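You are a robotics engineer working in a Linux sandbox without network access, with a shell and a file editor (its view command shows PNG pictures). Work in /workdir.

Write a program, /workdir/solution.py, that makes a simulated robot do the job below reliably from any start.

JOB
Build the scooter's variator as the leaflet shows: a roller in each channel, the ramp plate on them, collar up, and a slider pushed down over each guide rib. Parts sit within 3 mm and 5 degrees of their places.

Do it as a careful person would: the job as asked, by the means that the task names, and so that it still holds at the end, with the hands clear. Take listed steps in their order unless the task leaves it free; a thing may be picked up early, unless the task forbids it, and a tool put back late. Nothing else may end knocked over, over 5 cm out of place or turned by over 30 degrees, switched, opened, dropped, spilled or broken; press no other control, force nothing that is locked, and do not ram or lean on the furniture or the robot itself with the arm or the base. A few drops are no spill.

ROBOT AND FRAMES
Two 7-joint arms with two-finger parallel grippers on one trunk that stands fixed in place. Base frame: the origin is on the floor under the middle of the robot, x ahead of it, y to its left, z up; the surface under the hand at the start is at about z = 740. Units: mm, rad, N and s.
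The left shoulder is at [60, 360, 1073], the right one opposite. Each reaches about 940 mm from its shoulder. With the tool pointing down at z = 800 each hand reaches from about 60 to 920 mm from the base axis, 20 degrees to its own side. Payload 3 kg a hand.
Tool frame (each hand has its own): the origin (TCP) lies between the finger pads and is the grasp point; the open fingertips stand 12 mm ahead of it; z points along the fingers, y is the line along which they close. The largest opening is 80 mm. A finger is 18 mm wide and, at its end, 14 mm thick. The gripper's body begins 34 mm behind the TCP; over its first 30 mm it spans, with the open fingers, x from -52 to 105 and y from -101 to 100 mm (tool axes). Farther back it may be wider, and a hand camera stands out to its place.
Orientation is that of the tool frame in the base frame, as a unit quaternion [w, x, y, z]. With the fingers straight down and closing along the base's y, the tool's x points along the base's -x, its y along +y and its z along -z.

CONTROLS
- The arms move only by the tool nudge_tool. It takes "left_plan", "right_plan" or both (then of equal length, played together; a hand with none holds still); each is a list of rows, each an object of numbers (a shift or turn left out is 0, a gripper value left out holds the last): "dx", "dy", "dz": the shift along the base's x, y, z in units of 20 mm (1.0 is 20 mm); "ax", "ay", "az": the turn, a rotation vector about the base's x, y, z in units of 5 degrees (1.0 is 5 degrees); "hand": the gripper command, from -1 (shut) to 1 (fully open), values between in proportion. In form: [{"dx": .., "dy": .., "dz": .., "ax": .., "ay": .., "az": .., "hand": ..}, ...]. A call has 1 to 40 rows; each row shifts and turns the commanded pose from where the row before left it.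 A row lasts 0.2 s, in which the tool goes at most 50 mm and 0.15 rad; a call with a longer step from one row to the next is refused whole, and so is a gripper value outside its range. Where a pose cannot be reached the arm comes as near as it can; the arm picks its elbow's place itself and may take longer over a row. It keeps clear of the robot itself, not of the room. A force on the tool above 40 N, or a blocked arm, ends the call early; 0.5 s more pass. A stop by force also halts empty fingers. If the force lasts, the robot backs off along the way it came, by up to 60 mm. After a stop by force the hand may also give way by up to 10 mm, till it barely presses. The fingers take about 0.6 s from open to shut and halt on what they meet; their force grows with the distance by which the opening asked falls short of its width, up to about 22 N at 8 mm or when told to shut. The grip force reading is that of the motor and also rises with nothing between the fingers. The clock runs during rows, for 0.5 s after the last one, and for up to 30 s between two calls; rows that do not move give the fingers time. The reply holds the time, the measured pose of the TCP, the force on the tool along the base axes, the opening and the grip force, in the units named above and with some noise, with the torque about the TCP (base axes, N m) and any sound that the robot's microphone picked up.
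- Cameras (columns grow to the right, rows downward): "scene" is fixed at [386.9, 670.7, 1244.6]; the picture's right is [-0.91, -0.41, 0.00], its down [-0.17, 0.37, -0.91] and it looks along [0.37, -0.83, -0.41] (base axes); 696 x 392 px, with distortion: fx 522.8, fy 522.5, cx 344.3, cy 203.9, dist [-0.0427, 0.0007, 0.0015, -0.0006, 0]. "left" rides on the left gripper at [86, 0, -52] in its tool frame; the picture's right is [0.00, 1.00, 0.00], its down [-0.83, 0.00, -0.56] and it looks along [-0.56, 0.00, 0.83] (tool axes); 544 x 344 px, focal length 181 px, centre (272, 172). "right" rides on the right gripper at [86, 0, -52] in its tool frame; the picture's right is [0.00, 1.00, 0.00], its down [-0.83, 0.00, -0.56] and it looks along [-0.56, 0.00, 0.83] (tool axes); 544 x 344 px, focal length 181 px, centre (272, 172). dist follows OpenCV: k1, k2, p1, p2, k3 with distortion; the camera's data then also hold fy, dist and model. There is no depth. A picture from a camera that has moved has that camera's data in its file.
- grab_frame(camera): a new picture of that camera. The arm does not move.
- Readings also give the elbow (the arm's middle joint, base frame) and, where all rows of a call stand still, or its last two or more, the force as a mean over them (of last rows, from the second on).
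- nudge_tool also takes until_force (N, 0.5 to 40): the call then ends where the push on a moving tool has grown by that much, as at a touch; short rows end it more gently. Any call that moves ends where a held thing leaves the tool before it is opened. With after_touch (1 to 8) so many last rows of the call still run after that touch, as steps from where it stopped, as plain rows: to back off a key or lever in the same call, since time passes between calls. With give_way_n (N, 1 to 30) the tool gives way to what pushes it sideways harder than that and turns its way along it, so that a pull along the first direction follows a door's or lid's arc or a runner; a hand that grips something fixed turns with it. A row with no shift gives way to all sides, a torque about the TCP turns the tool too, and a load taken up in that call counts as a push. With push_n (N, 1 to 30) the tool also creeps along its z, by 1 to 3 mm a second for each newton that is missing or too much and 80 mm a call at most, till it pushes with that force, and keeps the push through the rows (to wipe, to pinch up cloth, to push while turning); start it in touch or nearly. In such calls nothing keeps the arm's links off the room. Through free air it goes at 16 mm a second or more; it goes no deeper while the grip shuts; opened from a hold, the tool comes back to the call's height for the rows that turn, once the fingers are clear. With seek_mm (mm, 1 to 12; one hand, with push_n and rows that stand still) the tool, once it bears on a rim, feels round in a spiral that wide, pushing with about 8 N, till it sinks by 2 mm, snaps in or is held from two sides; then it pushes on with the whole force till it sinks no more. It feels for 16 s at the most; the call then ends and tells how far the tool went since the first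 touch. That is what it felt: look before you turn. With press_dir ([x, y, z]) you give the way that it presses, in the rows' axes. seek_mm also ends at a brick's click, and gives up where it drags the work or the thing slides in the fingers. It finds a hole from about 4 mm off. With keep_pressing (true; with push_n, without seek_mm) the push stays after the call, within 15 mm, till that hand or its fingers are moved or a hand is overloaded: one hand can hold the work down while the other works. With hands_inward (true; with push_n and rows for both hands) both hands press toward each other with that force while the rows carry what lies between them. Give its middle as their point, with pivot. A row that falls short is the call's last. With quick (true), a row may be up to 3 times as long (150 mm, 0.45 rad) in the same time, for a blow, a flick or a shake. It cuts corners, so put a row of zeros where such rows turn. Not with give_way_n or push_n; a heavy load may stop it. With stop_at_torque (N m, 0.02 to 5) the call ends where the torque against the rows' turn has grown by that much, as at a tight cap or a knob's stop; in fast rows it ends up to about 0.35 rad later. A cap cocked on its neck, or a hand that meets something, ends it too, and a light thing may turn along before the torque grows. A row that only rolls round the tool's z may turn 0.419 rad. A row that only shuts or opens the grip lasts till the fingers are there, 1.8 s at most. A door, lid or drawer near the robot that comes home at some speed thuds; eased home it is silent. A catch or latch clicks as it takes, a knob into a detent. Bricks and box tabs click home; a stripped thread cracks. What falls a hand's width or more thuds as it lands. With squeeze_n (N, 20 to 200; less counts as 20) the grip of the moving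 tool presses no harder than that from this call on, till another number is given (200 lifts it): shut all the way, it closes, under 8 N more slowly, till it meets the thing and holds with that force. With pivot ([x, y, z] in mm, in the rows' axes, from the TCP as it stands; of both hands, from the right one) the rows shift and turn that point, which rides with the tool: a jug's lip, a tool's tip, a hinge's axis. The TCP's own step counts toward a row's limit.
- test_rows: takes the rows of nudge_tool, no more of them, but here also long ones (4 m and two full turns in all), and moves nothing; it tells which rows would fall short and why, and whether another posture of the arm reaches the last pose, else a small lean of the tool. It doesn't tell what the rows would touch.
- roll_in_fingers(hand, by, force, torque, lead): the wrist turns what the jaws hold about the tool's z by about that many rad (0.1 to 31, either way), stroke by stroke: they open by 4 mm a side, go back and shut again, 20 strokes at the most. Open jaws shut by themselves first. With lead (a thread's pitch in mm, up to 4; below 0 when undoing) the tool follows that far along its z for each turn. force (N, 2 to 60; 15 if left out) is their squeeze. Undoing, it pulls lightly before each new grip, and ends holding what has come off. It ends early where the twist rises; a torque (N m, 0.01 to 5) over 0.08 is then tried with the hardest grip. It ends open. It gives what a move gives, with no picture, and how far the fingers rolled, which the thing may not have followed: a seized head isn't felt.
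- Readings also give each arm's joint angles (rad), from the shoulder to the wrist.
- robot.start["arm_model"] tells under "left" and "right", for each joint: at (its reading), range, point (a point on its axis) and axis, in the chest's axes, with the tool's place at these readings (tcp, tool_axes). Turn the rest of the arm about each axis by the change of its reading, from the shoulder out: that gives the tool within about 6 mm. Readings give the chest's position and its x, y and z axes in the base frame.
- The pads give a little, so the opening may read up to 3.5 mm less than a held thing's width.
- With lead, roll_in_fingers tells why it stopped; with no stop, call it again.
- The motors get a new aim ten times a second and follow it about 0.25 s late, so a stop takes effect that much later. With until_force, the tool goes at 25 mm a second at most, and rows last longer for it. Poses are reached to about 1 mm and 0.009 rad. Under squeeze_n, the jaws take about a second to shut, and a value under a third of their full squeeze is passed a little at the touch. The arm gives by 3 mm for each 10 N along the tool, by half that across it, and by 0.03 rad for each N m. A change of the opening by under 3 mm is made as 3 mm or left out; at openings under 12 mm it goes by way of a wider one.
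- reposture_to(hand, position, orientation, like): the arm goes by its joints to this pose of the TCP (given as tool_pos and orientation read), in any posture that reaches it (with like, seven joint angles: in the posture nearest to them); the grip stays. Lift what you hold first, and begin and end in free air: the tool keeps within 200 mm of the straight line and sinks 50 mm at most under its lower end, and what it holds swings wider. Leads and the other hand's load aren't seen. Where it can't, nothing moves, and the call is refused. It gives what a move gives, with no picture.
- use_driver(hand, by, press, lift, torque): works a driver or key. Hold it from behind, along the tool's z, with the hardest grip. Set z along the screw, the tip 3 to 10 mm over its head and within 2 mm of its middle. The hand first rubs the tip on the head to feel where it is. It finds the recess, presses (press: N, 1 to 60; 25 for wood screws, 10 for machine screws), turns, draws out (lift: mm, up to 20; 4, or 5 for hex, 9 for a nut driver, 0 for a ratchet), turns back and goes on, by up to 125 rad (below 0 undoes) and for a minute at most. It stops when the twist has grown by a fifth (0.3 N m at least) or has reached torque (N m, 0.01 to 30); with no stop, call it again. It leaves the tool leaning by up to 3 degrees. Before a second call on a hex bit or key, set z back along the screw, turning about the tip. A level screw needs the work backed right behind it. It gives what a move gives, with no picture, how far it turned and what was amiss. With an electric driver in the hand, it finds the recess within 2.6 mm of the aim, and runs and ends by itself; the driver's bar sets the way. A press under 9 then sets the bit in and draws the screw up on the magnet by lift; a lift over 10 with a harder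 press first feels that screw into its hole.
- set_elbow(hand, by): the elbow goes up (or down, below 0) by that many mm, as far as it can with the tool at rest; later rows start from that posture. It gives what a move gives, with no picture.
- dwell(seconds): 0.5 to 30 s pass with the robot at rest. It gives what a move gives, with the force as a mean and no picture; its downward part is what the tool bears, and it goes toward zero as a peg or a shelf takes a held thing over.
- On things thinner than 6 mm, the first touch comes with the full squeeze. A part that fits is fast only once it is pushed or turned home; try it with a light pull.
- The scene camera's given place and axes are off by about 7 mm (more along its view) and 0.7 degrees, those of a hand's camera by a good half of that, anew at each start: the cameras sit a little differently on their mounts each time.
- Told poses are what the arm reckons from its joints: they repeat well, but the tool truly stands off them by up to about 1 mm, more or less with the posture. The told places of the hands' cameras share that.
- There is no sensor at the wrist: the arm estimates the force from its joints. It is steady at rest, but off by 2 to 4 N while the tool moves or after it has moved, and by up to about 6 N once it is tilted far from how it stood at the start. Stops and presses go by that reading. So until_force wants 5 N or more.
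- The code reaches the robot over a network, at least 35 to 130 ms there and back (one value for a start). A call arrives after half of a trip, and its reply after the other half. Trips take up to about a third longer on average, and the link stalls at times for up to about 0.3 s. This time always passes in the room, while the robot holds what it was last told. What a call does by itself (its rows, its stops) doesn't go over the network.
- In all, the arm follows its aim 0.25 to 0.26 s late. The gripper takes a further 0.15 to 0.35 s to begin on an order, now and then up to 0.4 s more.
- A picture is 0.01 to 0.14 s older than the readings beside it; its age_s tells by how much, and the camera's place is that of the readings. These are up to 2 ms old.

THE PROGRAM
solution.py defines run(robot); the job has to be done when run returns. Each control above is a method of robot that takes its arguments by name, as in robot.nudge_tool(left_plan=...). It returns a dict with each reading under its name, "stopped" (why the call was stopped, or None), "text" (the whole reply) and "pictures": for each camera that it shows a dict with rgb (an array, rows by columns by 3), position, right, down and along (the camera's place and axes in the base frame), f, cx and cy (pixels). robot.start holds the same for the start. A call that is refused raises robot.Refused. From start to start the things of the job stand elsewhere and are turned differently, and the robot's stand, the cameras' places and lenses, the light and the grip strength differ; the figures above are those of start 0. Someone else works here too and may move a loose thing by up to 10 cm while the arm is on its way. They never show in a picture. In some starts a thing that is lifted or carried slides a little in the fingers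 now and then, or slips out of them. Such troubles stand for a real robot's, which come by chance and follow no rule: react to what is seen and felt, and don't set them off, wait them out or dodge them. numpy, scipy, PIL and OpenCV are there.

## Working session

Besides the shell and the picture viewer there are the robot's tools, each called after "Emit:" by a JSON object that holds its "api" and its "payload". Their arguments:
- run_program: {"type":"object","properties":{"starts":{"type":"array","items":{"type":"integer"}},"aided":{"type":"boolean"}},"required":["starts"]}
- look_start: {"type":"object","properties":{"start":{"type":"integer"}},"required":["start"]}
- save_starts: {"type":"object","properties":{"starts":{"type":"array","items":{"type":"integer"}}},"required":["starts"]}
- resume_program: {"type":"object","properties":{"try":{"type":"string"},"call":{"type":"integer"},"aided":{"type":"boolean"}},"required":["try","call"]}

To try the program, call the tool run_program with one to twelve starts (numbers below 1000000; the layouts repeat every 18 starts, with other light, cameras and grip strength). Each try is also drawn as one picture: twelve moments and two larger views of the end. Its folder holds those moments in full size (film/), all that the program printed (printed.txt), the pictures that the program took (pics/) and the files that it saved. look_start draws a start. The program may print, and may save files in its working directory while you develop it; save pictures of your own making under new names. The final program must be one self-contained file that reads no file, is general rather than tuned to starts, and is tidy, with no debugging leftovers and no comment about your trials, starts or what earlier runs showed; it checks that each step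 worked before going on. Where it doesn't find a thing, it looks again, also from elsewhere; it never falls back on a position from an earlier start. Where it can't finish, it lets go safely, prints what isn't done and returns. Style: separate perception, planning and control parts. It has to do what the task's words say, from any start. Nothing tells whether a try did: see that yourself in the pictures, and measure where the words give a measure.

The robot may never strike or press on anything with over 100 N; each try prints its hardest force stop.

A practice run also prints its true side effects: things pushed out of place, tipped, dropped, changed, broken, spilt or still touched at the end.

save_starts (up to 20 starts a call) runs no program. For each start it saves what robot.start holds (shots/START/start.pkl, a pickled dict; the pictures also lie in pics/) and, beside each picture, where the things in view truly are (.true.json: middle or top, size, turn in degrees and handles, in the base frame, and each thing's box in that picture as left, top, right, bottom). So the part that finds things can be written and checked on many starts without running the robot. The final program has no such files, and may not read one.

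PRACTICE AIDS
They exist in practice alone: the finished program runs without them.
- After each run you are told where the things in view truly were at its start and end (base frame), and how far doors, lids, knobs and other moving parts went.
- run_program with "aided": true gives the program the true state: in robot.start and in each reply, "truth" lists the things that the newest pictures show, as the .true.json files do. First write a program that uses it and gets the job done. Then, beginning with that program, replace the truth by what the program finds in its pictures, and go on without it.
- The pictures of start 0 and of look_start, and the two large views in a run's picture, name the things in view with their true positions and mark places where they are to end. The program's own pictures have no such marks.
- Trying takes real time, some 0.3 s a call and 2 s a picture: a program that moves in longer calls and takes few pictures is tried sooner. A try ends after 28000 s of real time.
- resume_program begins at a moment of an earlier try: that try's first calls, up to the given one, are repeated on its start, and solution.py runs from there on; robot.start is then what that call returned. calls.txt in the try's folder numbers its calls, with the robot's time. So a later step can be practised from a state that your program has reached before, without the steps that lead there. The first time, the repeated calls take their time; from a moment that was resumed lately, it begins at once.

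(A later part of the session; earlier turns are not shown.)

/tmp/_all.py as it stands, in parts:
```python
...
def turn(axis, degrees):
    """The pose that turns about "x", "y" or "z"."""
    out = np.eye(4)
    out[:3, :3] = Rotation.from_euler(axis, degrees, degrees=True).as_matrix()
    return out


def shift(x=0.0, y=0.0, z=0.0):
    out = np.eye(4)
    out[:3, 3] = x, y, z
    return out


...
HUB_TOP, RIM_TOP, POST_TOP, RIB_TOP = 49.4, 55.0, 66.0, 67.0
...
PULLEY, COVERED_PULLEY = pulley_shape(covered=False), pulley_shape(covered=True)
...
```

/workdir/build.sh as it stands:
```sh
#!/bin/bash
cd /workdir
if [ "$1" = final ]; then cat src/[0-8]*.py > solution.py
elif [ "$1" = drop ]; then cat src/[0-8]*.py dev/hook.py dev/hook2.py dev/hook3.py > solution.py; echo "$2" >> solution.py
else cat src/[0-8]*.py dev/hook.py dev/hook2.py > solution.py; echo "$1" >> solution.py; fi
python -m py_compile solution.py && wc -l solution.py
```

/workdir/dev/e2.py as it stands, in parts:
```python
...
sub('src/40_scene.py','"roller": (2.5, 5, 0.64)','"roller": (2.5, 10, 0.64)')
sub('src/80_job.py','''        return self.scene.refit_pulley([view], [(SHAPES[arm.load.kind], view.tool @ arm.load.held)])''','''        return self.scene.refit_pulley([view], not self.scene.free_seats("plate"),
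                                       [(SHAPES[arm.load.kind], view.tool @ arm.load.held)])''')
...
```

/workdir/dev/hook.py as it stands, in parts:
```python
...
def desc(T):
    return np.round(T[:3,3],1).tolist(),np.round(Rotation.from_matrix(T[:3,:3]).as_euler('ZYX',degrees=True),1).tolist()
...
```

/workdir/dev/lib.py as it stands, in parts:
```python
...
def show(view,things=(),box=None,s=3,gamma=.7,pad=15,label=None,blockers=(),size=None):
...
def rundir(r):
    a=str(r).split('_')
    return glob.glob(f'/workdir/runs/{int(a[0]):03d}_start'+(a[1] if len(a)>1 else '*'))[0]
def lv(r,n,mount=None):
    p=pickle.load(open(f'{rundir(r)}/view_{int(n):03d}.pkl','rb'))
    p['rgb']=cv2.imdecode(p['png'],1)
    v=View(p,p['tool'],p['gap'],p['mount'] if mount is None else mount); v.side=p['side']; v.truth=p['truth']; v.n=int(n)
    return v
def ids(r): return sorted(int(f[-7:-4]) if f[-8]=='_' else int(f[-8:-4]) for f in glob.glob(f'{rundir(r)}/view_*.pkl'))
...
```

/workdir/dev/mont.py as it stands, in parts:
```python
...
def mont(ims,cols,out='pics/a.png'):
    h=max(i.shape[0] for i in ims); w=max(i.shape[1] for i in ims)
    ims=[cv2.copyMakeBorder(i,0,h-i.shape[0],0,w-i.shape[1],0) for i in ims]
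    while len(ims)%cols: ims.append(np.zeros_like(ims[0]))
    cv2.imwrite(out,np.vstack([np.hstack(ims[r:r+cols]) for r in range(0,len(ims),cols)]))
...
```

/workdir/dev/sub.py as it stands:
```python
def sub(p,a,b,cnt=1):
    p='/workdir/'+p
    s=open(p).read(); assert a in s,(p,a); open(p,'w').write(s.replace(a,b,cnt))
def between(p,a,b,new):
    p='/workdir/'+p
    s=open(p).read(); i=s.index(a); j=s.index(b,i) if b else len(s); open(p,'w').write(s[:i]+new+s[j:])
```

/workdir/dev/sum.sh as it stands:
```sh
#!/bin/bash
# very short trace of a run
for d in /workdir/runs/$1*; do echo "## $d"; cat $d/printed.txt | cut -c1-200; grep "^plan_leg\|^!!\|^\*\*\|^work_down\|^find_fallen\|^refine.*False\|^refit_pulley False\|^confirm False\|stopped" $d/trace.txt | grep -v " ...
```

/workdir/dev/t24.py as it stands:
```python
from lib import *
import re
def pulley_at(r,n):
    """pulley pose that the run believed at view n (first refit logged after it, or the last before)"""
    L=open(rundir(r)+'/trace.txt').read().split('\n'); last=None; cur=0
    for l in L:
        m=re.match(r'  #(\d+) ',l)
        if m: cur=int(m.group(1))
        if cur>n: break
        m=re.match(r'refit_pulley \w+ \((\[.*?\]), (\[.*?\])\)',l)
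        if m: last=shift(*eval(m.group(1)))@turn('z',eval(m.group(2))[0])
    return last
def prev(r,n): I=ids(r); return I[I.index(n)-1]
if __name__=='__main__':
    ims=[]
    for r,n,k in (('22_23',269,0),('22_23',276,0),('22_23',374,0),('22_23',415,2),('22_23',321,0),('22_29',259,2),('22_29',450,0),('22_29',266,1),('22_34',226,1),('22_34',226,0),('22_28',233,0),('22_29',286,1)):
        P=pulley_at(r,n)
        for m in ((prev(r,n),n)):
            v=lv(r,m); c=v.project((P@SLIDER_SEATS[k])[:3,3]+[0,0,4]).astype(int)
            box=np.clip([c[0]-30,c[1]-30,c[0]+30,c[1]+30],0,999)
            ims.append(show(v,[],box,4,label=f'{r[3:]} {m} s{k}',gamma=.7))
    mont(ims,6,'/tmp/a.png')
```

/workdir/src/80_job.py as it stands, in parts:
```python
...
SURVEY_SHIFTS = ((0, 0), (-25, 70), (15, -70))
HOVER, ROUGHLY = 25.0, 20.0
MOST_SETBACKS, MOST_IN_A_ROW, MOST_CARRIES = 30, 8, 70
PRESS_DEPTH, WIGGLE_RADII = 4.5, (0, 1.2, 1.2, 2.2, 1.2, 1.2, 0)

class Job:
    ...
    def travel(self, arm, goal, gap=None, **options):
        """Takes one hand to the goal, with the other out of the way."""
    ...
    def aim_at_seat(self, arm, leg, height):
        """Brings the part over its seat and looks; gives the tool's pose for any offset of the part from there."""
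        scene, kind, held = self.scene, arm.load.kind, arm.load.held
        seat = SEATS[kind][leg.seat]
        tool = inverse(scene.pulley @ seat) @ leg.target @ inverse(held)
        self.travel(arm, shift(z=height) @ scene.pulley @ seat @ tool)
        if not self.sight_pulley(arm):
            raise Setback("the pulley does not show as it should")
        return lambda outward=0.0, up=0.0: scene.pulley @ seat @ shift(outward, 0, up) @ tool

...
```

```bash
cd /workdir; dev/sum.sh 030 200
```

```text
## /workdir/runs/030_start13
Setback: the roller slipped out of the fingers.
Setback: the plate slipped out of the fingers.
The variator is built.
calls 489 real 988 cpu 140
roller left w14 from ([798.7, -5.8, 768.7], [89.8, 0, 0]) seat 4 cost 13.2 lean 25->-35 target [ 793. -114.  805.]  (3.7s)
** reposture #85 right [0.059, -0.496, 093, 2.592, 049, 1.047, 0.12] None
  #93 t174.2 l n35 d[-13.5, -112.1, 48.1]   -> [777.4, 8.2, 799.0] F[-0.2, -0.7, 0.7] gap 0.0 18.5 j3 0.7 stopped in row 5 (left hand): the held thing left the tool 
!! aim_at_seat the roller slipped out of the fingers
** reposture #110 left [0.059, -0.496, 093, 2.595, 051, 1.038, 0.117] None
roller left w14 from ([798.7, 49.4, 768.5], [91.3, 0, 0]) seat 4 cost 10.9 lean 5->35 target [ 793. -114.  804.]  (3.6s)
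roller right w14 from ([718.8, 104.5, 768.4], [92.0, 0, 0]) seat 0 cost 7.9 lean 10->0 target [769. -73. 804.]  (2.9s)
roller left w14 from ([799.0, 104.6, 768.6], [90.6, 0, 0]) seat 1 cost 10.2 lean -0->10 target [745. -87. 805.]  (2.3s)
roller right w14 from ([718.8, 49.5, 768.6], [90.7, 0, 0]) seat 5 cost 9.2 lean -0->-0 target [793. -87. 806.]  (1.5s)
roller right w14 from ([718.9, -5.5, 768.9], [90.8, 0, 0]) seat 3 cost 9.1 lean -0->0 target [ 769. -128.  805.]  
roller right w14 aside -1 from ([752.7, -50.8, 763.6], [129.1, 0, 0]) seat None cost 4.1 lean -38->-38 target [669.  20. 763.] way [-14.  17.   0.] (14.7s)
roller right w14 from ([675.0, 12.8, 763.0], [127.3, 0, 0]) seat 2 cost 8.7 lean 0->5 target [ 745. -115.  805.]  
plate right w28 from ([803.6, -265.7, 764.2], [100.2, 0, 0]) seat 0 cost 4.9 lean 0->0 target [ 769. -101.  807.]  
  #295 t577.8 r n24 d[-35.2, 164.7, 72.3]   -> [793.4, -219.9, 828.8] F[0.2, 0.3, 1.4] gap 0.0 18.1 j3 -0.1 stopped in row 9 (right hand): the held thing left the tool 
!! aim_at_seat the plate slipped out of the fingers
refine slider False ([687.6, 232.7, 748.7], [-179.6, 0, 90.0]) (2.4s)
plate right w28 from ([796.8, -235.2, 763.2], [114.3, 10.9, 2.8]) seat 0 cost 5.2 lean -4->6 target [ 769. -101.  807.]  
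  #358 t719.7 r n13 d[0.0, 0, -8.0]  {'until_force': 6} -> [767.8, -100.8, 825.4] F[0.5, -0.8, 1.2] gap 26.9 22.5 j3 0.1 stopped in row 10 (right hand):  
work_down True [-0.2  0.1  0.2] 
slider right w17 from ([631.2, -74.3, 763.1], [100.6, 0, 0]) seat 1 cost 6.4 lean -7->-7 target [ 731. -101.  810.]  
work_down True [ 0.1 -0.1 -0.5] 
slider right w17 from ([622.1, 20.5, 763.1], [-105.1, 0, 0]) seat 2 cost 5.0 lean -0->0 target [ 788. -134.  810.]  
  #413 t818.6 r n17 d[0.0, 0, -15.0]  {'until_force': 12} -> [788.2, -132.4, 829.8] F[-0.1, -0.3, 2.0] gap 16.7 23.0 j3 0.4 stopped in row 13 (right hand):  
work_down True [-0.  -0.1  0.3] 
slider right w17 from ([908.7, -231.1, 746.8], [18.9, 90.0, 0]) seat None cost 33.3 lean -30->-30 target [616.  20. 760.]  (6.6s)
slider right w17 from ([615.8, 20.0, 760.8], [149.9, 90.0, 0]) seat None cost 20.3 lean -45->45 target [616.  20. 763.]  (6.4s)
slider right w17 from ([615.5, 19.6, 762.9], [0.2, 0, 0]) seat 0 cost 5.2 lean 0->-0 target [786. -66. 810.]  
work_down True [ 0.7 -0.1 -0.2] 
## /workdir/runs/030_start17
Setback: the slider is no longer where it was.
Setback: the slider slipped out of the fingers.
The variator is built.
calls 592 real 1311 cpu 240
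** reposture #75 left [0.058, -0.494, 096, 2.594, 049, 1.042, 0.12] None
roller left w14 from ([799.2, 44.9, 767.9], [90.0, 0, 0]) seat 5 cost 11.0 lean 10->-20 target [793. -36. 806.]  (3.8s)
roller right w14 from ([719.1, 155.0, 768.1], [90.3, 0, 0]) seat 0 cost 11.8 lean 25->-0 target [769. -22. 805.]  (3.3s)
roller left w14 from ([798.6, 100.1, 768.5], [90.9, 0, 0]) seat 3 cost 11.7 lean -0->20 target [769. -78. 807.]  (2.5s)
roller left w14 from ([798.7, 154.9, 768.3], [89.2, 0, 0]) seat 2 cost 9.9 lean 0->-10 target [745. -63. 805.]  (2.0s)
roller right w14 from ([719.0, 44.9, 768.2], [90.4, 0, 0]) seat 4 cost 10.2 lean -0->-5 target [793. -64. 805.]  
roller left w14 from ([719.0, 99.9, 768.1], [88.9, 0, 0]) seat 1 cost 9.6 lean -0->5 target [746. -36. 806.]  
plate right w28 from ([804.3, -214.8, 764.9], [99.9, 0, 0]) seat 0 cost 4.9 lean -0->0 target [769. -50. 807.]  
  #236 t437.9 r n13 d[0.0, 0, -8.0]  {'until_force': 6} -> [770.0, -49.6, 826.4] F[-2.5, -1.0, 0.9] gap 27.6 33.8 j3 0.2 stopped in row 11 (right hand):  
work_down True [0.3 0.1 0.2] 
slider right w17 from ([600.8, -78.4, 763.0], [143.2, 0, 0]) seat 1 cost 5.0 lean -0->0 target [731. -49. 811.]  
confirm False ([600.8, -78.4, 763.0], [143.2, 0, 0]) sup 0.04 
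refine slider False ([600.8, -78.4, 763.0], [143.2, 0, 0]) (2.7s)
slider left w17 from ([585.9, 21.3, 748.6], [175.5, 0, 90.0]) seat None cost 24.9 lean 0->-0 target [616.  70. 763.]  (6.6s)
slider left w12 from ([638.7, -16.7, 763.1], [66.1, 0, 0]) seat None cost 9.1 lean 0->-0 target [616. -10. 763.]  (6.4s)
slider right w17 from ([616.4, -10.1, 762.9], [-0.9, 0, 0]) seat 1 cost 5.0 lean -0->0 target [731. -50. 811.]  
work_down True [ 1.2 -0.3 -0.7] 
slider left w12 from ([616.6, 70.7, 763.0], [-28.7, 0, 90.0]) seat None cost 19.4 lean -45->45 target [616. -10. 763.]  (11.1s)
** reposture #358 right [0.066, -0.492, 084, 2.597, 054, 1.03, 0.11] None
slider right w17 from ([617.1, -10.2, 762.9], [89.3, 0, 0]) seat 2 cost 5.3 lean -0->-0 target [788. -83. 811.]  
  #386 t756.1 r n24 d[170.3, -71.8, 67.5]   -> [675.6, -35.3, 800.4] F[-3.1, 0.7, 0] gap 0.0 23.7 j3 0.1 stopped in row 9 (right hand): the held thing left the tool 
!! aim_at_seat the slider slipped out of the fingers
slider right w13 from ([638.2, -152.4, 763.1], [-45.0, 0, -180.0]) seat None cost 4.4 lean 2->2 target [669. -90. 763.]  (38.9s)
slider left w12 from ([669.6, -89.5, 763.9], [-45.4, 0, 180.0]) seat None cost 34.9 lean -37->53 target [616.  70. 763.]  (12.7s)
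** reposture #441 right [0.056, -0.496, 096, 2.595, 049, 1.035, 0.124] None
slider left w12 from ([616.8, 70.4, 762.8], [89.6, 0, 90.0]) seat None cost 19.6 lean -37->53 target [616. -10. 763.]  (12.4s)
slider right w17 from ([616.3, -8.9, 762.6], [90.1, 0, 0]) seat 2 cost 5.3 lean 0->-0 target [789. -83. 811.]  
work_down True [ 0.1 -0.8 -1.4] 
slider right w13 aside -1 from ([642.6, -50.6, 763.1], [-126.0, 0, 180.0]) seat None cost 4.3 lean -0->-0 target [669. -10. 763.]  (27.3s)
slider right w12 from ([668.9, -11.1, 763.9], [-126.3, 0, -180.0]) seat None cost 35.7 lean -38->53 target [616.  70. 763.]  (6.5s)
slider left w12 from ([616.2, 70.6, 763.7], [89.8, 0, 90.0]) seat None cost 20.4 lean -37->53 target [616.  30. 763.]  (6.6s)
** reposture #539 right [0.065, -0.494, 087, 2.599, 045, 1.03, 0.12] None
slider right w17 from ([617.3, 30.5, 763.0], [89.7, 0, 0]) seat 0 cost 6.1 lean 8->8 target [789. -17. 811.]  
work_down True [ 0.1 -0.3  0.1] 
## /workdir/runs/030_start7
The variator is built.
calls 338 real 648 cpu 78
** reposture #60 left [0.061, -0.492, 093, 2.592, 049, 1.042, 0.115] None
** reposture #82 right [0.063, -0.497, 091, 2.595, 047, 1.038, 0.126] None
roller left w14 from ([798.4, 44.4, 767.9], [90.3, 0, 0]) seat 4 cost 10.2 lean 10->-15 target [793. -65. 804.]  (3.8s)
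roller right w14 from ([718.4, 154.1, 768.6], [90.0, 0, 0]) seat 5 cost 11.8 lean 20->-0 target [792. -37. 805.]  (3.2s)
roller left w14 from ([798.8, 99.0, 768.4], [89.0, 0, 0]) seat 2 cost 9.5 lean -0->-10 target [746. -65. 806.]  (2.6s)
roller right w14 from ([718.4, 99.2, 768.7], [88.7, 0, 0]) seat 0 cost 10.1 lean 10->-0 target [768. -23. 805.]  (2.0s)
roller left w14 from ([798.4, 154.1, 768.2], [89.7, 0, 0]) seat 1 cost 9.7 lean 0->5 target [746. -38. 806.]  
roller right w14 from ([718.7, 44.1, 768.2], [90.1, 0, 0]) seat 3 cost 9.2 lean -0->-0 target [769. -78. 805.]  
plate right w28 from ([804.0, -216.3, 764.4], [99.9, 0, 0]) seat 0 cost 4.9 lean -0->0 target [769. -51. 808.]  
  #228 t427.4 r n13 d[0.0, 0, -8.0]  {'until_force': 6} -> [769.9, -51.2, 825.4] F[0.7, -1.2, 1.1] gap 26.9 39.2 j3 0 stopped in row 13 (right hand):  
work_down True [0.4 0.  0. ] 
slider right w17 from ([890.2, -215.1, 763.0], [-30.6, 0, 0]) seat 0 cost 9.7 lean 23->22 target [789. -18. 811.]  
work_down True [ 0.4 -0.6 -0.2] 
slider right w17 from ([630.2, -306.3, 763.2], [-102.7, 0, 0]) seat 1 cost 5.0 lean -0->0 target [732. -52. 811.]  
work_down True [ 0.8 -0.1 -0.4] 
slider right w17 from ([574.4, -68.6, 746.7], [-4.0, -90.0, 0]) seat None cost 20.2 lean 45->-45 target [616. -11. 763.]  (6.7s)
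slider right w17 from ([617.0, -11.6, 762.8], [150.1, 0, 0]) seat 2 cost 5.1 lean 0->-0 target [789. -85. 811.]  
work_down True [0.3 0.9 0.2] 
## /workdir/runs/030_start8
Setback: the pulley does not show as it should.
Setback: the roller does not sit in its place.
Setback: the hand touched something on its way down to the roller.
The variator is built.
calls 548 real 1080 cpu 166
roller left w14 from ([799.3, 55.1, 769.1], [89.4, 0, 0]) seat 4 cost 11.8 lean 5->40 target [ 792. -163.  804.]  (3.8s)
** reposture #85 right [0.058, -0.49, 094, 2.594, 049, 1.033, 0.119] None
refit_pulley False ([768.0, -149.8, 754.4], [60.4, 0, 0]) sup 0.24 
!! aim_at_seat the pulley does not show as it should
** reposture #122 left [0.061, -0.492, 093, 2.595, 042, 1.033, 0.122] None
roller left w14 from ([798.0, 55.3, 768.5], [90.0, 0, 0]) seat 4 cost 12.7 lean 5->40 target [ 793. -164.  806.]  (3.7s)
find_fallen roller [([792.1, -163.1, 802.8], [150.5, -0.7, 54.7])] 
roller right w22 aside 1 from ([792.1, -163.1, 802.8], [150.5, -0.7, 54.7]) seat None cost 12.6 lean -20->-20 target [668.  50. 764.]  (5.5s)
  #204 t400.3 r n6 d[0.0, 0, -14.0]  {'until_force': 8} -> [788.6, -159.9, 816.4] F[-1.8, -1.0, 1.7] gap 29.3 0.0 j3 0.5 stopped in row 6 (right hand):  
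** reposture #227 right [0.061, -0.49, 089, 2.594, 054, 1.037, 0.112] None
find_fallen roller [([790.4, -161.7, 802.0], [149.3, 1.0, 58.6])] 
roller right w22 aside -1 from ([790.4, -161.7, 802.0], [149.3, 1.0, 58.6]) seat None cost 13.7 lean -3->-3 target [668.  50. 764.]  (5.4s)
roller right w14 from ([799.9, -55.0, 769.1], [89.8, 0, 0]) seat 5 cost 7.7 lean 5->0 target [ 791. -136.  803.]  (3.9s)
roller right w14 from ([719.7, 55.0, 769.0], [90.2, 0, 0]) seat 1 cost 6.8 lean 5->-5 target [ 744. -136.  804.]  (3.1s)
roller right w14 from ([719.5, -55.0, 769.0], [89.7, 0, 0]) seat 3 cost 6.6 lean 0->-5 target [ 768. -177.  804.]  (2.7s)
roller right w14 from ([719.1, -0.2, 768.8], [87.5, 0, 0]) seat 4 cost 9.2 lean 0->0 target [ 791. -164.  805.]  (1.7s)
roller left w18 from ([799.7, 0.1, 769.1], [89.4, 0, 0]) seat None cost 15.7 lean 7->7 target [719.  -0. 769.]  (7.6s)
roller right w14 from ([720.3, 0, 768.6], [88.4, 0, 0]) seat 0 cost 9.2 lean -0->0 target [ 768. -122.  805.]  
** reposture #358 left [0.065, -0.499, 089, 2.599, 049, 1.035, 0.112] None
roller left w18 from ([671.5, 53.8, 760.5], [120.0, 0, 90.0]) seat None cost 30.9 lean 37->-53 target [615.  10. 763.]  (7.6s)
** reposture #377 right [0.065, -0.49, 089, 2.595, 047, 1.037, 0.119] None
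roller right w14 from ([614.5, 11.8, 763.6], [120.0, 0, 0]) seat 2 cost 9.2 lean -0->0 target [ 743. -163.  805.]  
plate right w28 from ([803.2, -314.5, 763.6], [100.3, 0, 0]) seat 0 cost 4.9 lean -0->-0 target [ 768. -150.  807.]  
  #438 t866.9 r n13 d[0.0, 0, -8.0]  {'until_force': 6} -> [767.3, -149.6, 823.6] F[0.2, -1.3, -0.5] gap 27.7 21.4 j3 -0.2 stopped in row 11 (right hand):  
work_down True [-0.7 -0.1 -0. ] 
slider right w17 from ([710.0, -409.6, 762.5], [-63.1, 0, 0]) seat 0 cost 5.0 lean 0->0 target [ 787. -117.  810.]  
work_down True [-0.1 -0.6 -0.2] 
slider right w17 from ([670.5, -23.6, 763.6], [153.6, 0, 0]) seat 1 cost 5.0 lean 0->0 target [ 730. -149.  810.]  
work_down True [ 0.8 -0.6  0.9] 
slider right w12 from ([563.9, -407.1, 749.1], [108.4, 0, -90.0]) seat None cost 19.0 lean 45->-45 target [615.  10. 762.]  (7.0s)
slider right w17 from ([615.2, 10.8, 762.0], [-149.9, 0, 0]) seat 2 cost 5.0 lean -0->0 target [ 786. -183.  810.]  
work_down True [0.5 0.  0.5] 
** reposture #548 right [0.058, -0.496, 093, 2.595, 052, 1.038, 0.108] None
```

View /workdir/runs/030_start8/film.png

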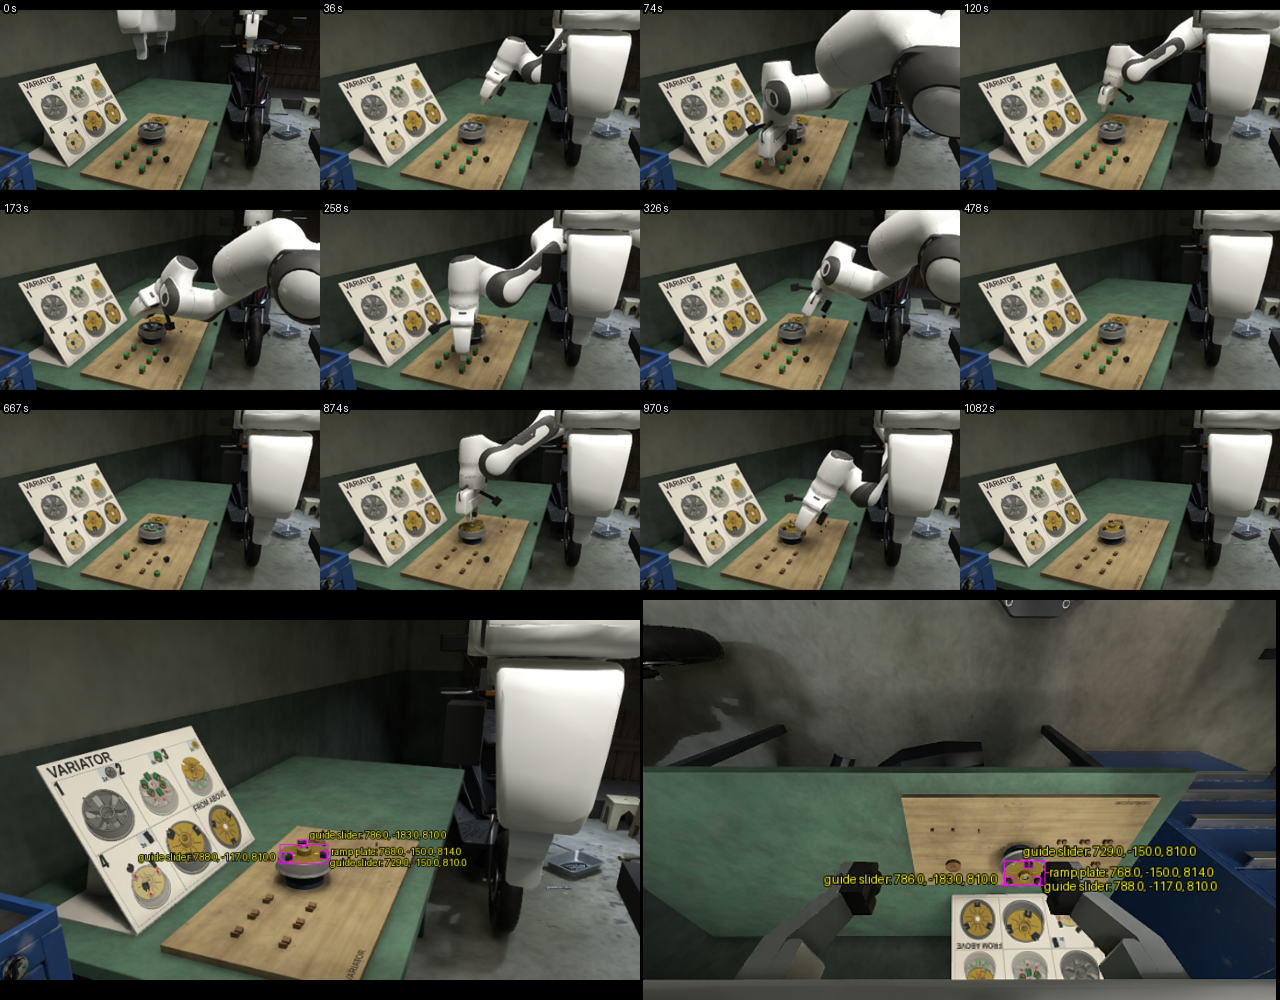

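```bash
cd /workdir; grep -v "fit_in_seat.*col 0.00" runs/030_start8/trace.txt | sed -n '/plan_leg/,$p' | awk '!/^  #/ || /stopped|look/' | cut -c1-200 | head -90; cd dev; cat > t59.py <<'E'
from t24 import *
d=rundir('30_8'); ims=[]
for f in sorted(glob.glob(d+'/held_*'))[:1]+[None]:
    n=int(f[-7:-4]) if f else 97
    if n not in ids('30_8'): n=min(ids('30_8'),key=lambda i:abs(i-n))
    v=lv('30_8',n); P=pulley_at('30_8',n); print(n,desc(P),desc(v.camera))
    ims.append(show(v,[(PULLEY,P)],box=[0,0,544,344],s=1.8,label=n))
    P=shift(769,-150,754.2)@turn('z',60)
    ims.append(show(v,[(PULLEY,P)],box=[0,0,544,344],s=1.8,label=f'{n} truth'))
mont(ims,2,'/tmp/a.png')
E
python t59.py
```

```text
plan_leg === roller left w14 aside 0 from ([799.3, 55.1, 769.1], [89.4, -0.0, 0.0]) seat 4 cost 11.8 lean 5->40 target [ 792. -163.  804.] way [0. 0. 0.] (3.8s)
** reposture #85 right [0.058, -0.49, 0.094, 2.594, 0.049, 1.033, 0.119] None
  #88 look left [799.3  56.7 808.8] roll -90 lean 5 gap 19.9
confirm True ([798.9, 56.2, 769.3], [88.1, -0.0, 0.0]) sup 0.76 
grip found ([798.9, 56.2, 769.3], [88.1, -0.0, 0.0]) held ([-0.5, -0.0, 13.7], [0.0, 0.0, 180.0]) plan [-0.0, -0.0, 14.0] 
  #96 look left [ 784.1 -158.9  828.5] roll -29 lean 40 gap 13.3
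refit_pulley False ([768.0, -149.8, 754.4], [60.4, -0.0, -0.0]) sup 0.24 
!! aim_at_seat the pulley does not show as it should
!! assemble the pulley does not show as it should
  #100 look left [ 783.9 -158.6  853.8] roll -29 lean 40 gap 13.1
refit_pulley True ([769.3, -149.6, 755.1], [60.0, -0.0, 0.0]) sup 0.57 
  #110 look left [ 713.6 -120.9  831.4] roll 180 lean -25 gap 80.0
  #114 look left [ 713.3 -177.4  831. ] roll -180 lean -25 gap 80.0
refit_pulley True ([769.4, -149.8, 755.4], [60.0, -0.0, 0.0]) sup 0.69 (3.0s)
inspect done (3.6s)
  #117 look left [672.  109.6 870.2] roll 0 lean -20 gap 80.0
  #120 look left [747.9 109.7 865.2] roll 180 lean -25 gap 80.0
** reposture #122 left [0.061, -0.492, 0.093, 2.595, 0.042, 1.033, 0.122] None
  #125 look right [ 670.8 -270.8  871.3] roll -0 lean -20 gap 80.0
  #128 look right [671.5 -79.7 871. ] roll 0 lean -20 gap 80.0
  #131 look right [748.6 -79.7 866.1] roll 180 lean -25 gap 80.0
  #134 look right [ 747.9 -270.5  865.9] roll -180 lean -25 gap 80.0
find_loose [('p', [803, -315, 764], 1), ('r', [800, -55, 769], 1), ('r', [720, 55, 769], 1), ('r', [719, 0, 769], 1), ('r', [799, 56, 769], 0), ('r', [720, -55, 769], 1), ('r', [800, 0, 769], 1), ('s'
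  #137 look right [736.   -3.2 802. ] roll -160 lean -0 gap 80.0
  #140 look right [712.7  62.2 801.7] roll -160 lean 0 gap 80.0
   bears_out roller True sup 0.71 ([798.0, 55.3, 768.5], [90.0, 0.0, 0.0])
refine roller True ([798.0, 55.3, 768.5], [90.0, 0.0, 0.0]) 
take_stock done (11.0s)
plan_leg === roller left w14 aside 0 from ([798.0, 55.3, 768.5], [90.0, 0.0, 0.0]) seat 4 cost 12.7 lean 5->40 target [ 793. -164.  806.] way [0. 0. 0.] (3.7s)
  #144 look left [798.   56.3 807.5] roll -90 lean 5 gap 20.1
confirm True ([798.8, 54.9, 768.6], [89.0, -0.0, 0.0]) sup 0.78 
grip found ([798.8, 54.9, 768.6], [89.0, -0.0, 0.0]) held ([-0.3, -0.0, 14.2], [0.0, 0.0, 180.0]) plan [-0.0, -0.0, 14.0] 
  #154 look left [ 785.3 -159.2  830.9] roll -30 lean 40 gap 13.3
refit_pulley True ([767.4, -149.8, 754.7], [57.4, -0.0, 0.0]) sup 0.37 
aim_at_seat in hand ([0.2, -0.5, 13.5], [-2.5, 0.1, 0.1]) vs [-0.3, -0.0, 14.2] sup 0.39 
  #162 look left [ 782.4 -159.1  846.1] roll -32 lean 40 gap 19.4
  #166 look left [ 710.9 -121.6  830.9] roll -180 lean -25 gap 80.0
  #170 look left [ 710.9 -177.7  831. ] roll -180 lean -25 gap 80.0
refit_pulley True ([769.2, -150.0, 755.3], [59.5, -0.0, 0.0]) sup 0.70 (3.1s)
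fit_in_seat plate 0 ([0.6, 0.6, 1.6], [-2.6, -0.1, -0.2]) sup 0.40 len 736 col 0.08 
inspect done (3.7s)
!! assemble the roller does not sit in its place
  #175 look left [ 713.6 -122.   832.2] roll 180 lean -25 gap 80.0
  #178 look left [ 712.5 -178.1  833. ] roll -180 lean -25 gap 80.0
refit_pulley True ([769.4, -150.3, 755.0], [59.5, -0.0, -0.0]) sup 0.75 (2.8s)
fit_in_seat plate 0 ([0.2, -0.5, 0.8], [1.7, 0.0, 0.9]) sup 0.37 len 679 col 0.07 
inspect done (3.4s)
  #183 look right [ 711.4 -409.4  871.4] roll -0 lean -20 gap 80.0
  #186 look right [ 711.6 -219.9  870.5] roll -0 lean -20 gap 80.0
  #189 look right [711.4 -30.3 870.5] roll 1 lean -20 gap 80.0
  #192 look right [788.2 -29.8 866. ] roll 180 lean -25 gap 80.0
  #195 look right [ 788.3 -220.1  865.4] roll -180 lean -25 gap 80.0
  #198 look right [ 788.4 -409.   865.1] roll -180 lean -25 gap 80.0
find_loose [('p', [803, -315, 764], 1), ('r', [720, 55, 769], 1), ('r', [719, 0, 769], 1), ('r', [720, -55, 769], 1), ('r', [800, 0, 769], 1), ('r', [800, -55, 769], 1), ('s', [564, -407, 749], 1), ('
find_fallen roller [([792.1, -163.1, 802.8], [150.5, -0.7, 54.7])] 
take_stock done (13.5s)
plan_leg === roller right w22 aside 1 from ([792.1, -163.1, 802.8], [150.5, -0.7, 54.7]) seat None cost 12.6 lean -20->-20 target [668.  50. 764.] way [0. 0. 0.] (5.5s)
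  #202 look right [ 788.4 -162.6  835.5] roll 144 lean -20 gap 29.6
confirm True ([791.7, -162.3, 802.6], [146.2, -0.7, 54.7]) sup 0.58 
  #204 t400.3 r n6 d[0.0, 0.0, -14.0]  {'until_force': 8} -> [788.6, -159.9, 816.4] F[-1.8, -1.0, 1.7] gap 29.3 0.0 j3 0.5 stopped in row 6 (right hand): the force on the tool changed by as much as wa
!! assemble the hand touched something on its way down to the roller
  #209 look right [ 713.3 -178.7  831.5] roll 180 lean -25 gap 80.0
  #213 look right [ 713.2 -122.   831.8] roll -180 lean -25 gap 80.0
refit_pulley True ([767.6, -149.2, 754.4], [59.8, -0.0, -0.0]) sup 0.67 (2.8s)
fit_in_seat plate 0 ([-0.2, 0.3, 2.3], [-2.3, 0.2, 0.1]) sup 0.33 len 610 col 0.08 
inspect done (3.4s)
  #216 look right [ 696.8 -340.5  870.2] roll 0 lean -21 gap 80.0
  #219 look right [ 696.3 -150.1  870.7] roll 0 lean -20 gap 80.0
  #222 look right [ 773.3 -149.4  865.9] roll 180 lean -25 gap 80.0
  #225 look right [ 773.3 -340.4  865.1] roll -180 lean -25 gap 80.0
** reposture #227 right [0.061, -0.49, 0.089, 2.594, 0.054, 1.037, 0.112] None
  #230 look left [696.6  40.7 870.3] roll -0 lean -20 gap 80.0
  #233 look left [773.1  39.7 864.9] roll -179 lean -25 gap 80.0
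find_loose [('p', [803, -315, 764], 1), ('r', [720, -55, 769], 1), ('r', [800, -55, 769], 1), ('r', [800, 0, 769], 1), ('r', [720, 55, 769], 1), ('r', [719, 0, 769], 1), ('s', [564, -407, 749], 1), ('
find_fallen roller [([790.4, -161.7, 802.0], [149.3, 1.0, 58.6])] 
take_stock done (11.2s)
plan_leg === roller right w22 aside -1 from ([790.4, -161.7, 802.0], [149.3, 1.0, 58.6]) seat None cost 13.7 lean -3->-3 target [668.  50. 764.] way [0. 0. 0.] (5.4s)
  #238 look right [ 787.1 -160.5  837.8] roll -30 lean -3 gap 30.4
confirm True ([789.8, -161.9, 801.9], [151.2, 1.0, 58.6]) sup 0.58 
grip found ([789.8, -161.9, 801.9], [151.2, 1.0, 58.6]) held ([-3.4, -0.1, 11.3], [0.9, -3.9, -124.5]) plan [-3.9, -0.1, 10.4] 
  #244 look right [ 785.4 -160.5  827.6] roll -28 lean -3 gap 20.5
refit_pulley True ([767.5, -150.1, 753.9], [60.4, -0.0, -0.0]) sup 0.61 
  #252 look right [739.1  35.9 809.4] roll -40 lean 12 gap 80.0
  #255 look right [694.2 -17.7 809.7] roll -40 lean 12 gap 80.0
   bears_out roller True sup 0.55 ([671.5, 53.8, 760.5], [120.0, -0.0, 90.0])
refine roller True ([671.5, 53.8, 760.5], [120.0, -0.0, 90.0]) 
  #259 look right [ 778.2 -217.6  822.1] roll -75 lean -35 gap 80.0
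  #262 look right [ 802.6 -182.2  840.8] roll -60 lean -15 gap 80.0
refit_pulley True ([767.3, -150.1, 753.7], [60.4, -0.0, 0.0]) sup 0.66 (2.9s)
inspect done (3.5s)
154 ([767.4, -149.8, 754.7], [57.4, 0.0, 0.0]) ([695.27, -112.18, 816.55], [59.8, -0.1, 105.3])
96 ([768.0, -149.8, 754.4], [60.4, 0.0, 0.0]) ([693.4, -113.18, 814.2], [60.7, -0.3, 105.4])
```

View /tmp/a.png

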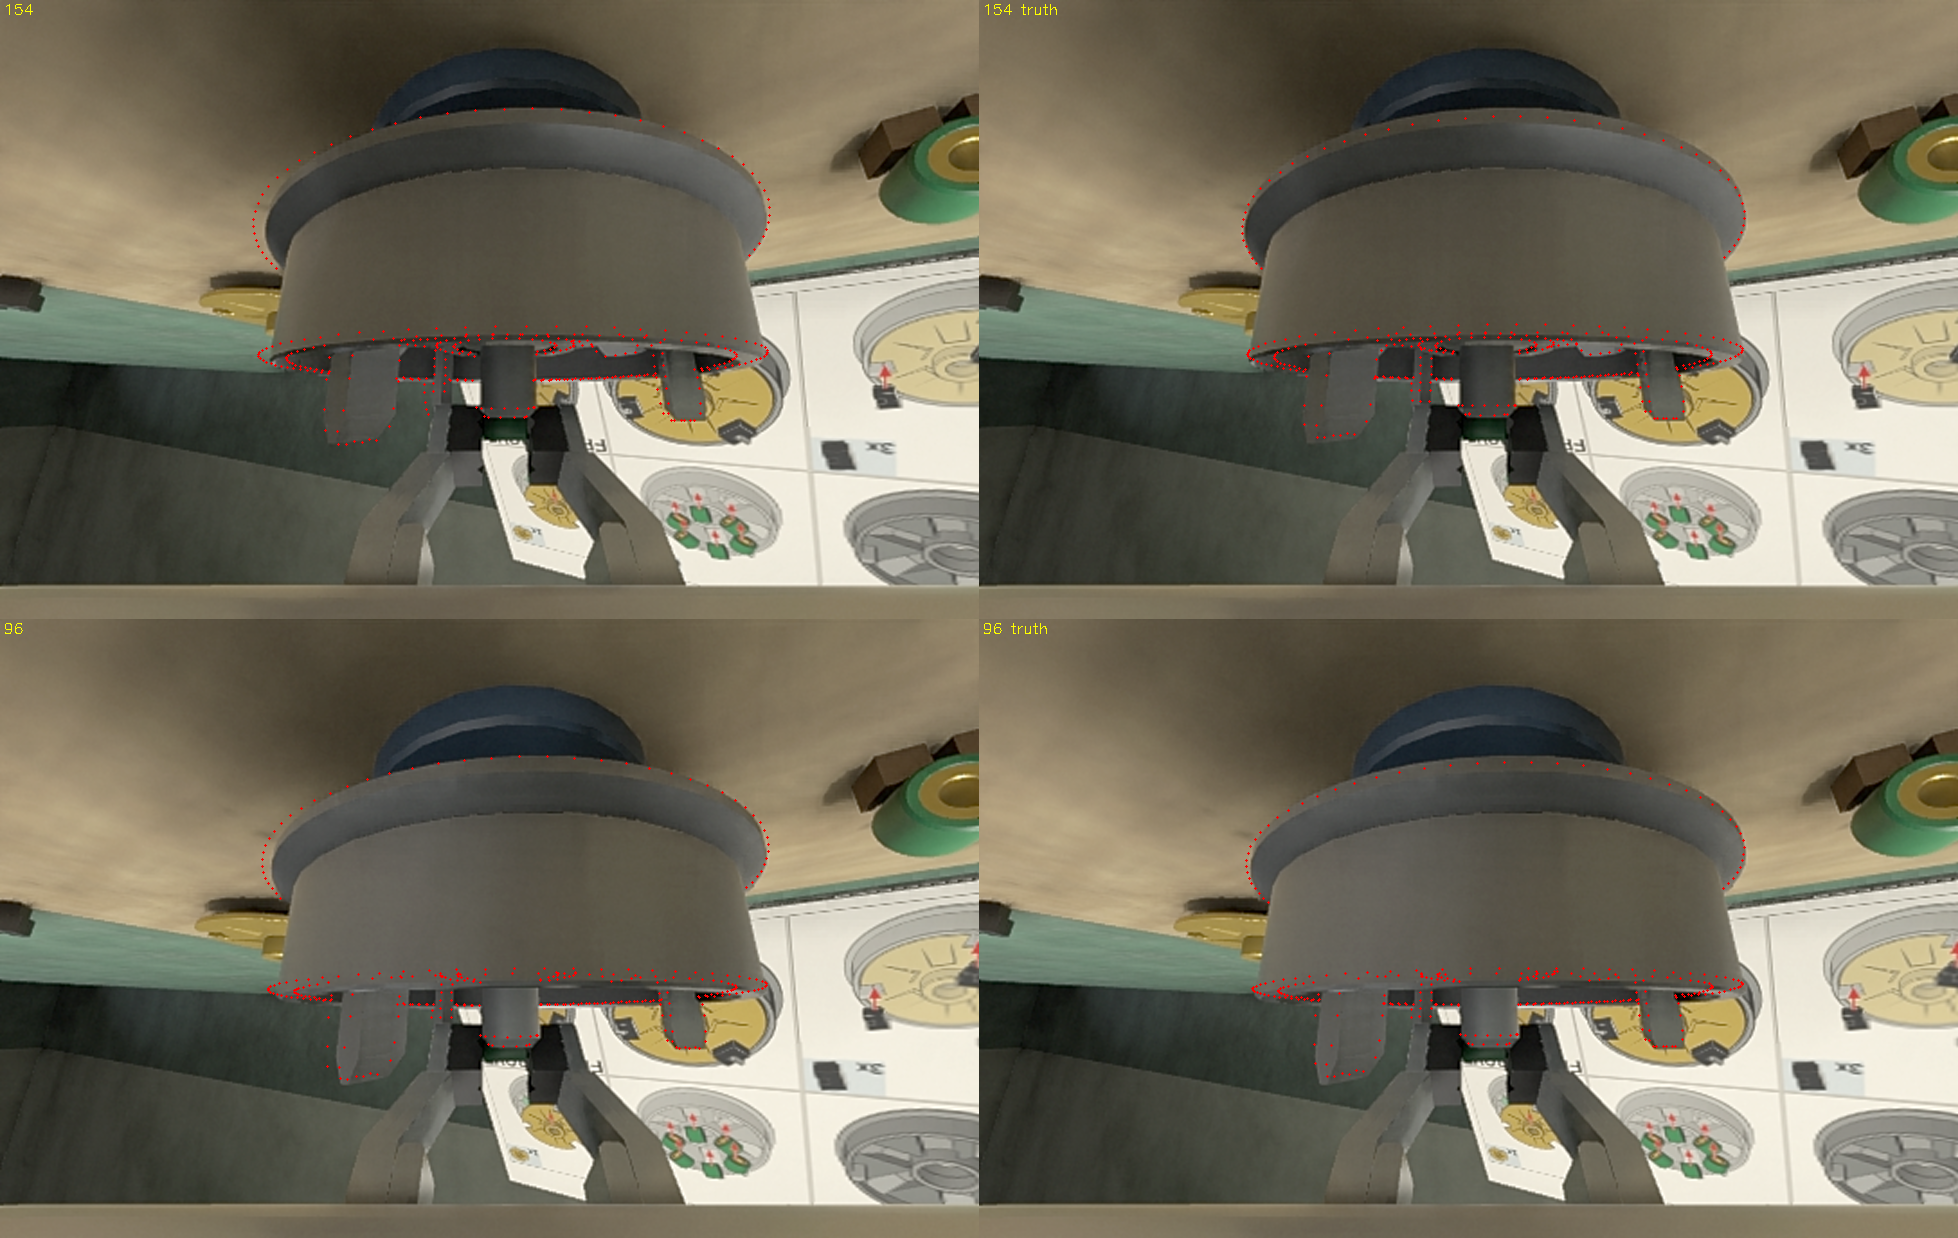

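```bash
cd /workdir/dev; cat > e3.py <<'E'
from sub import *
sub('src/80_job.py','''        self.travel(arm, shift(z=height) @ scene.pulley @ seat @ tool)
''','''        height = max(height, RIM_TOP + LEAST_EYE_HEIGHT - (seat @ tool @ arm.mount)[2, 3])
        self.travel(arm, shift(z=height) @ scene.pulley @ seat @ tool)
''')
sub('src/80_job.py','''HOVER, ROUGHLY = 25.0, 20.0
''','''HOVER, ROUGHLY = 25.0, 20.0
LEAST_EYE_HEIGHT = 45.0     # over the rim: from lower down, the camera sees too little of the pulley
''')
E
python e3.py; cd ..; ./build.sh pass
```

```text
2090 solution.py
```

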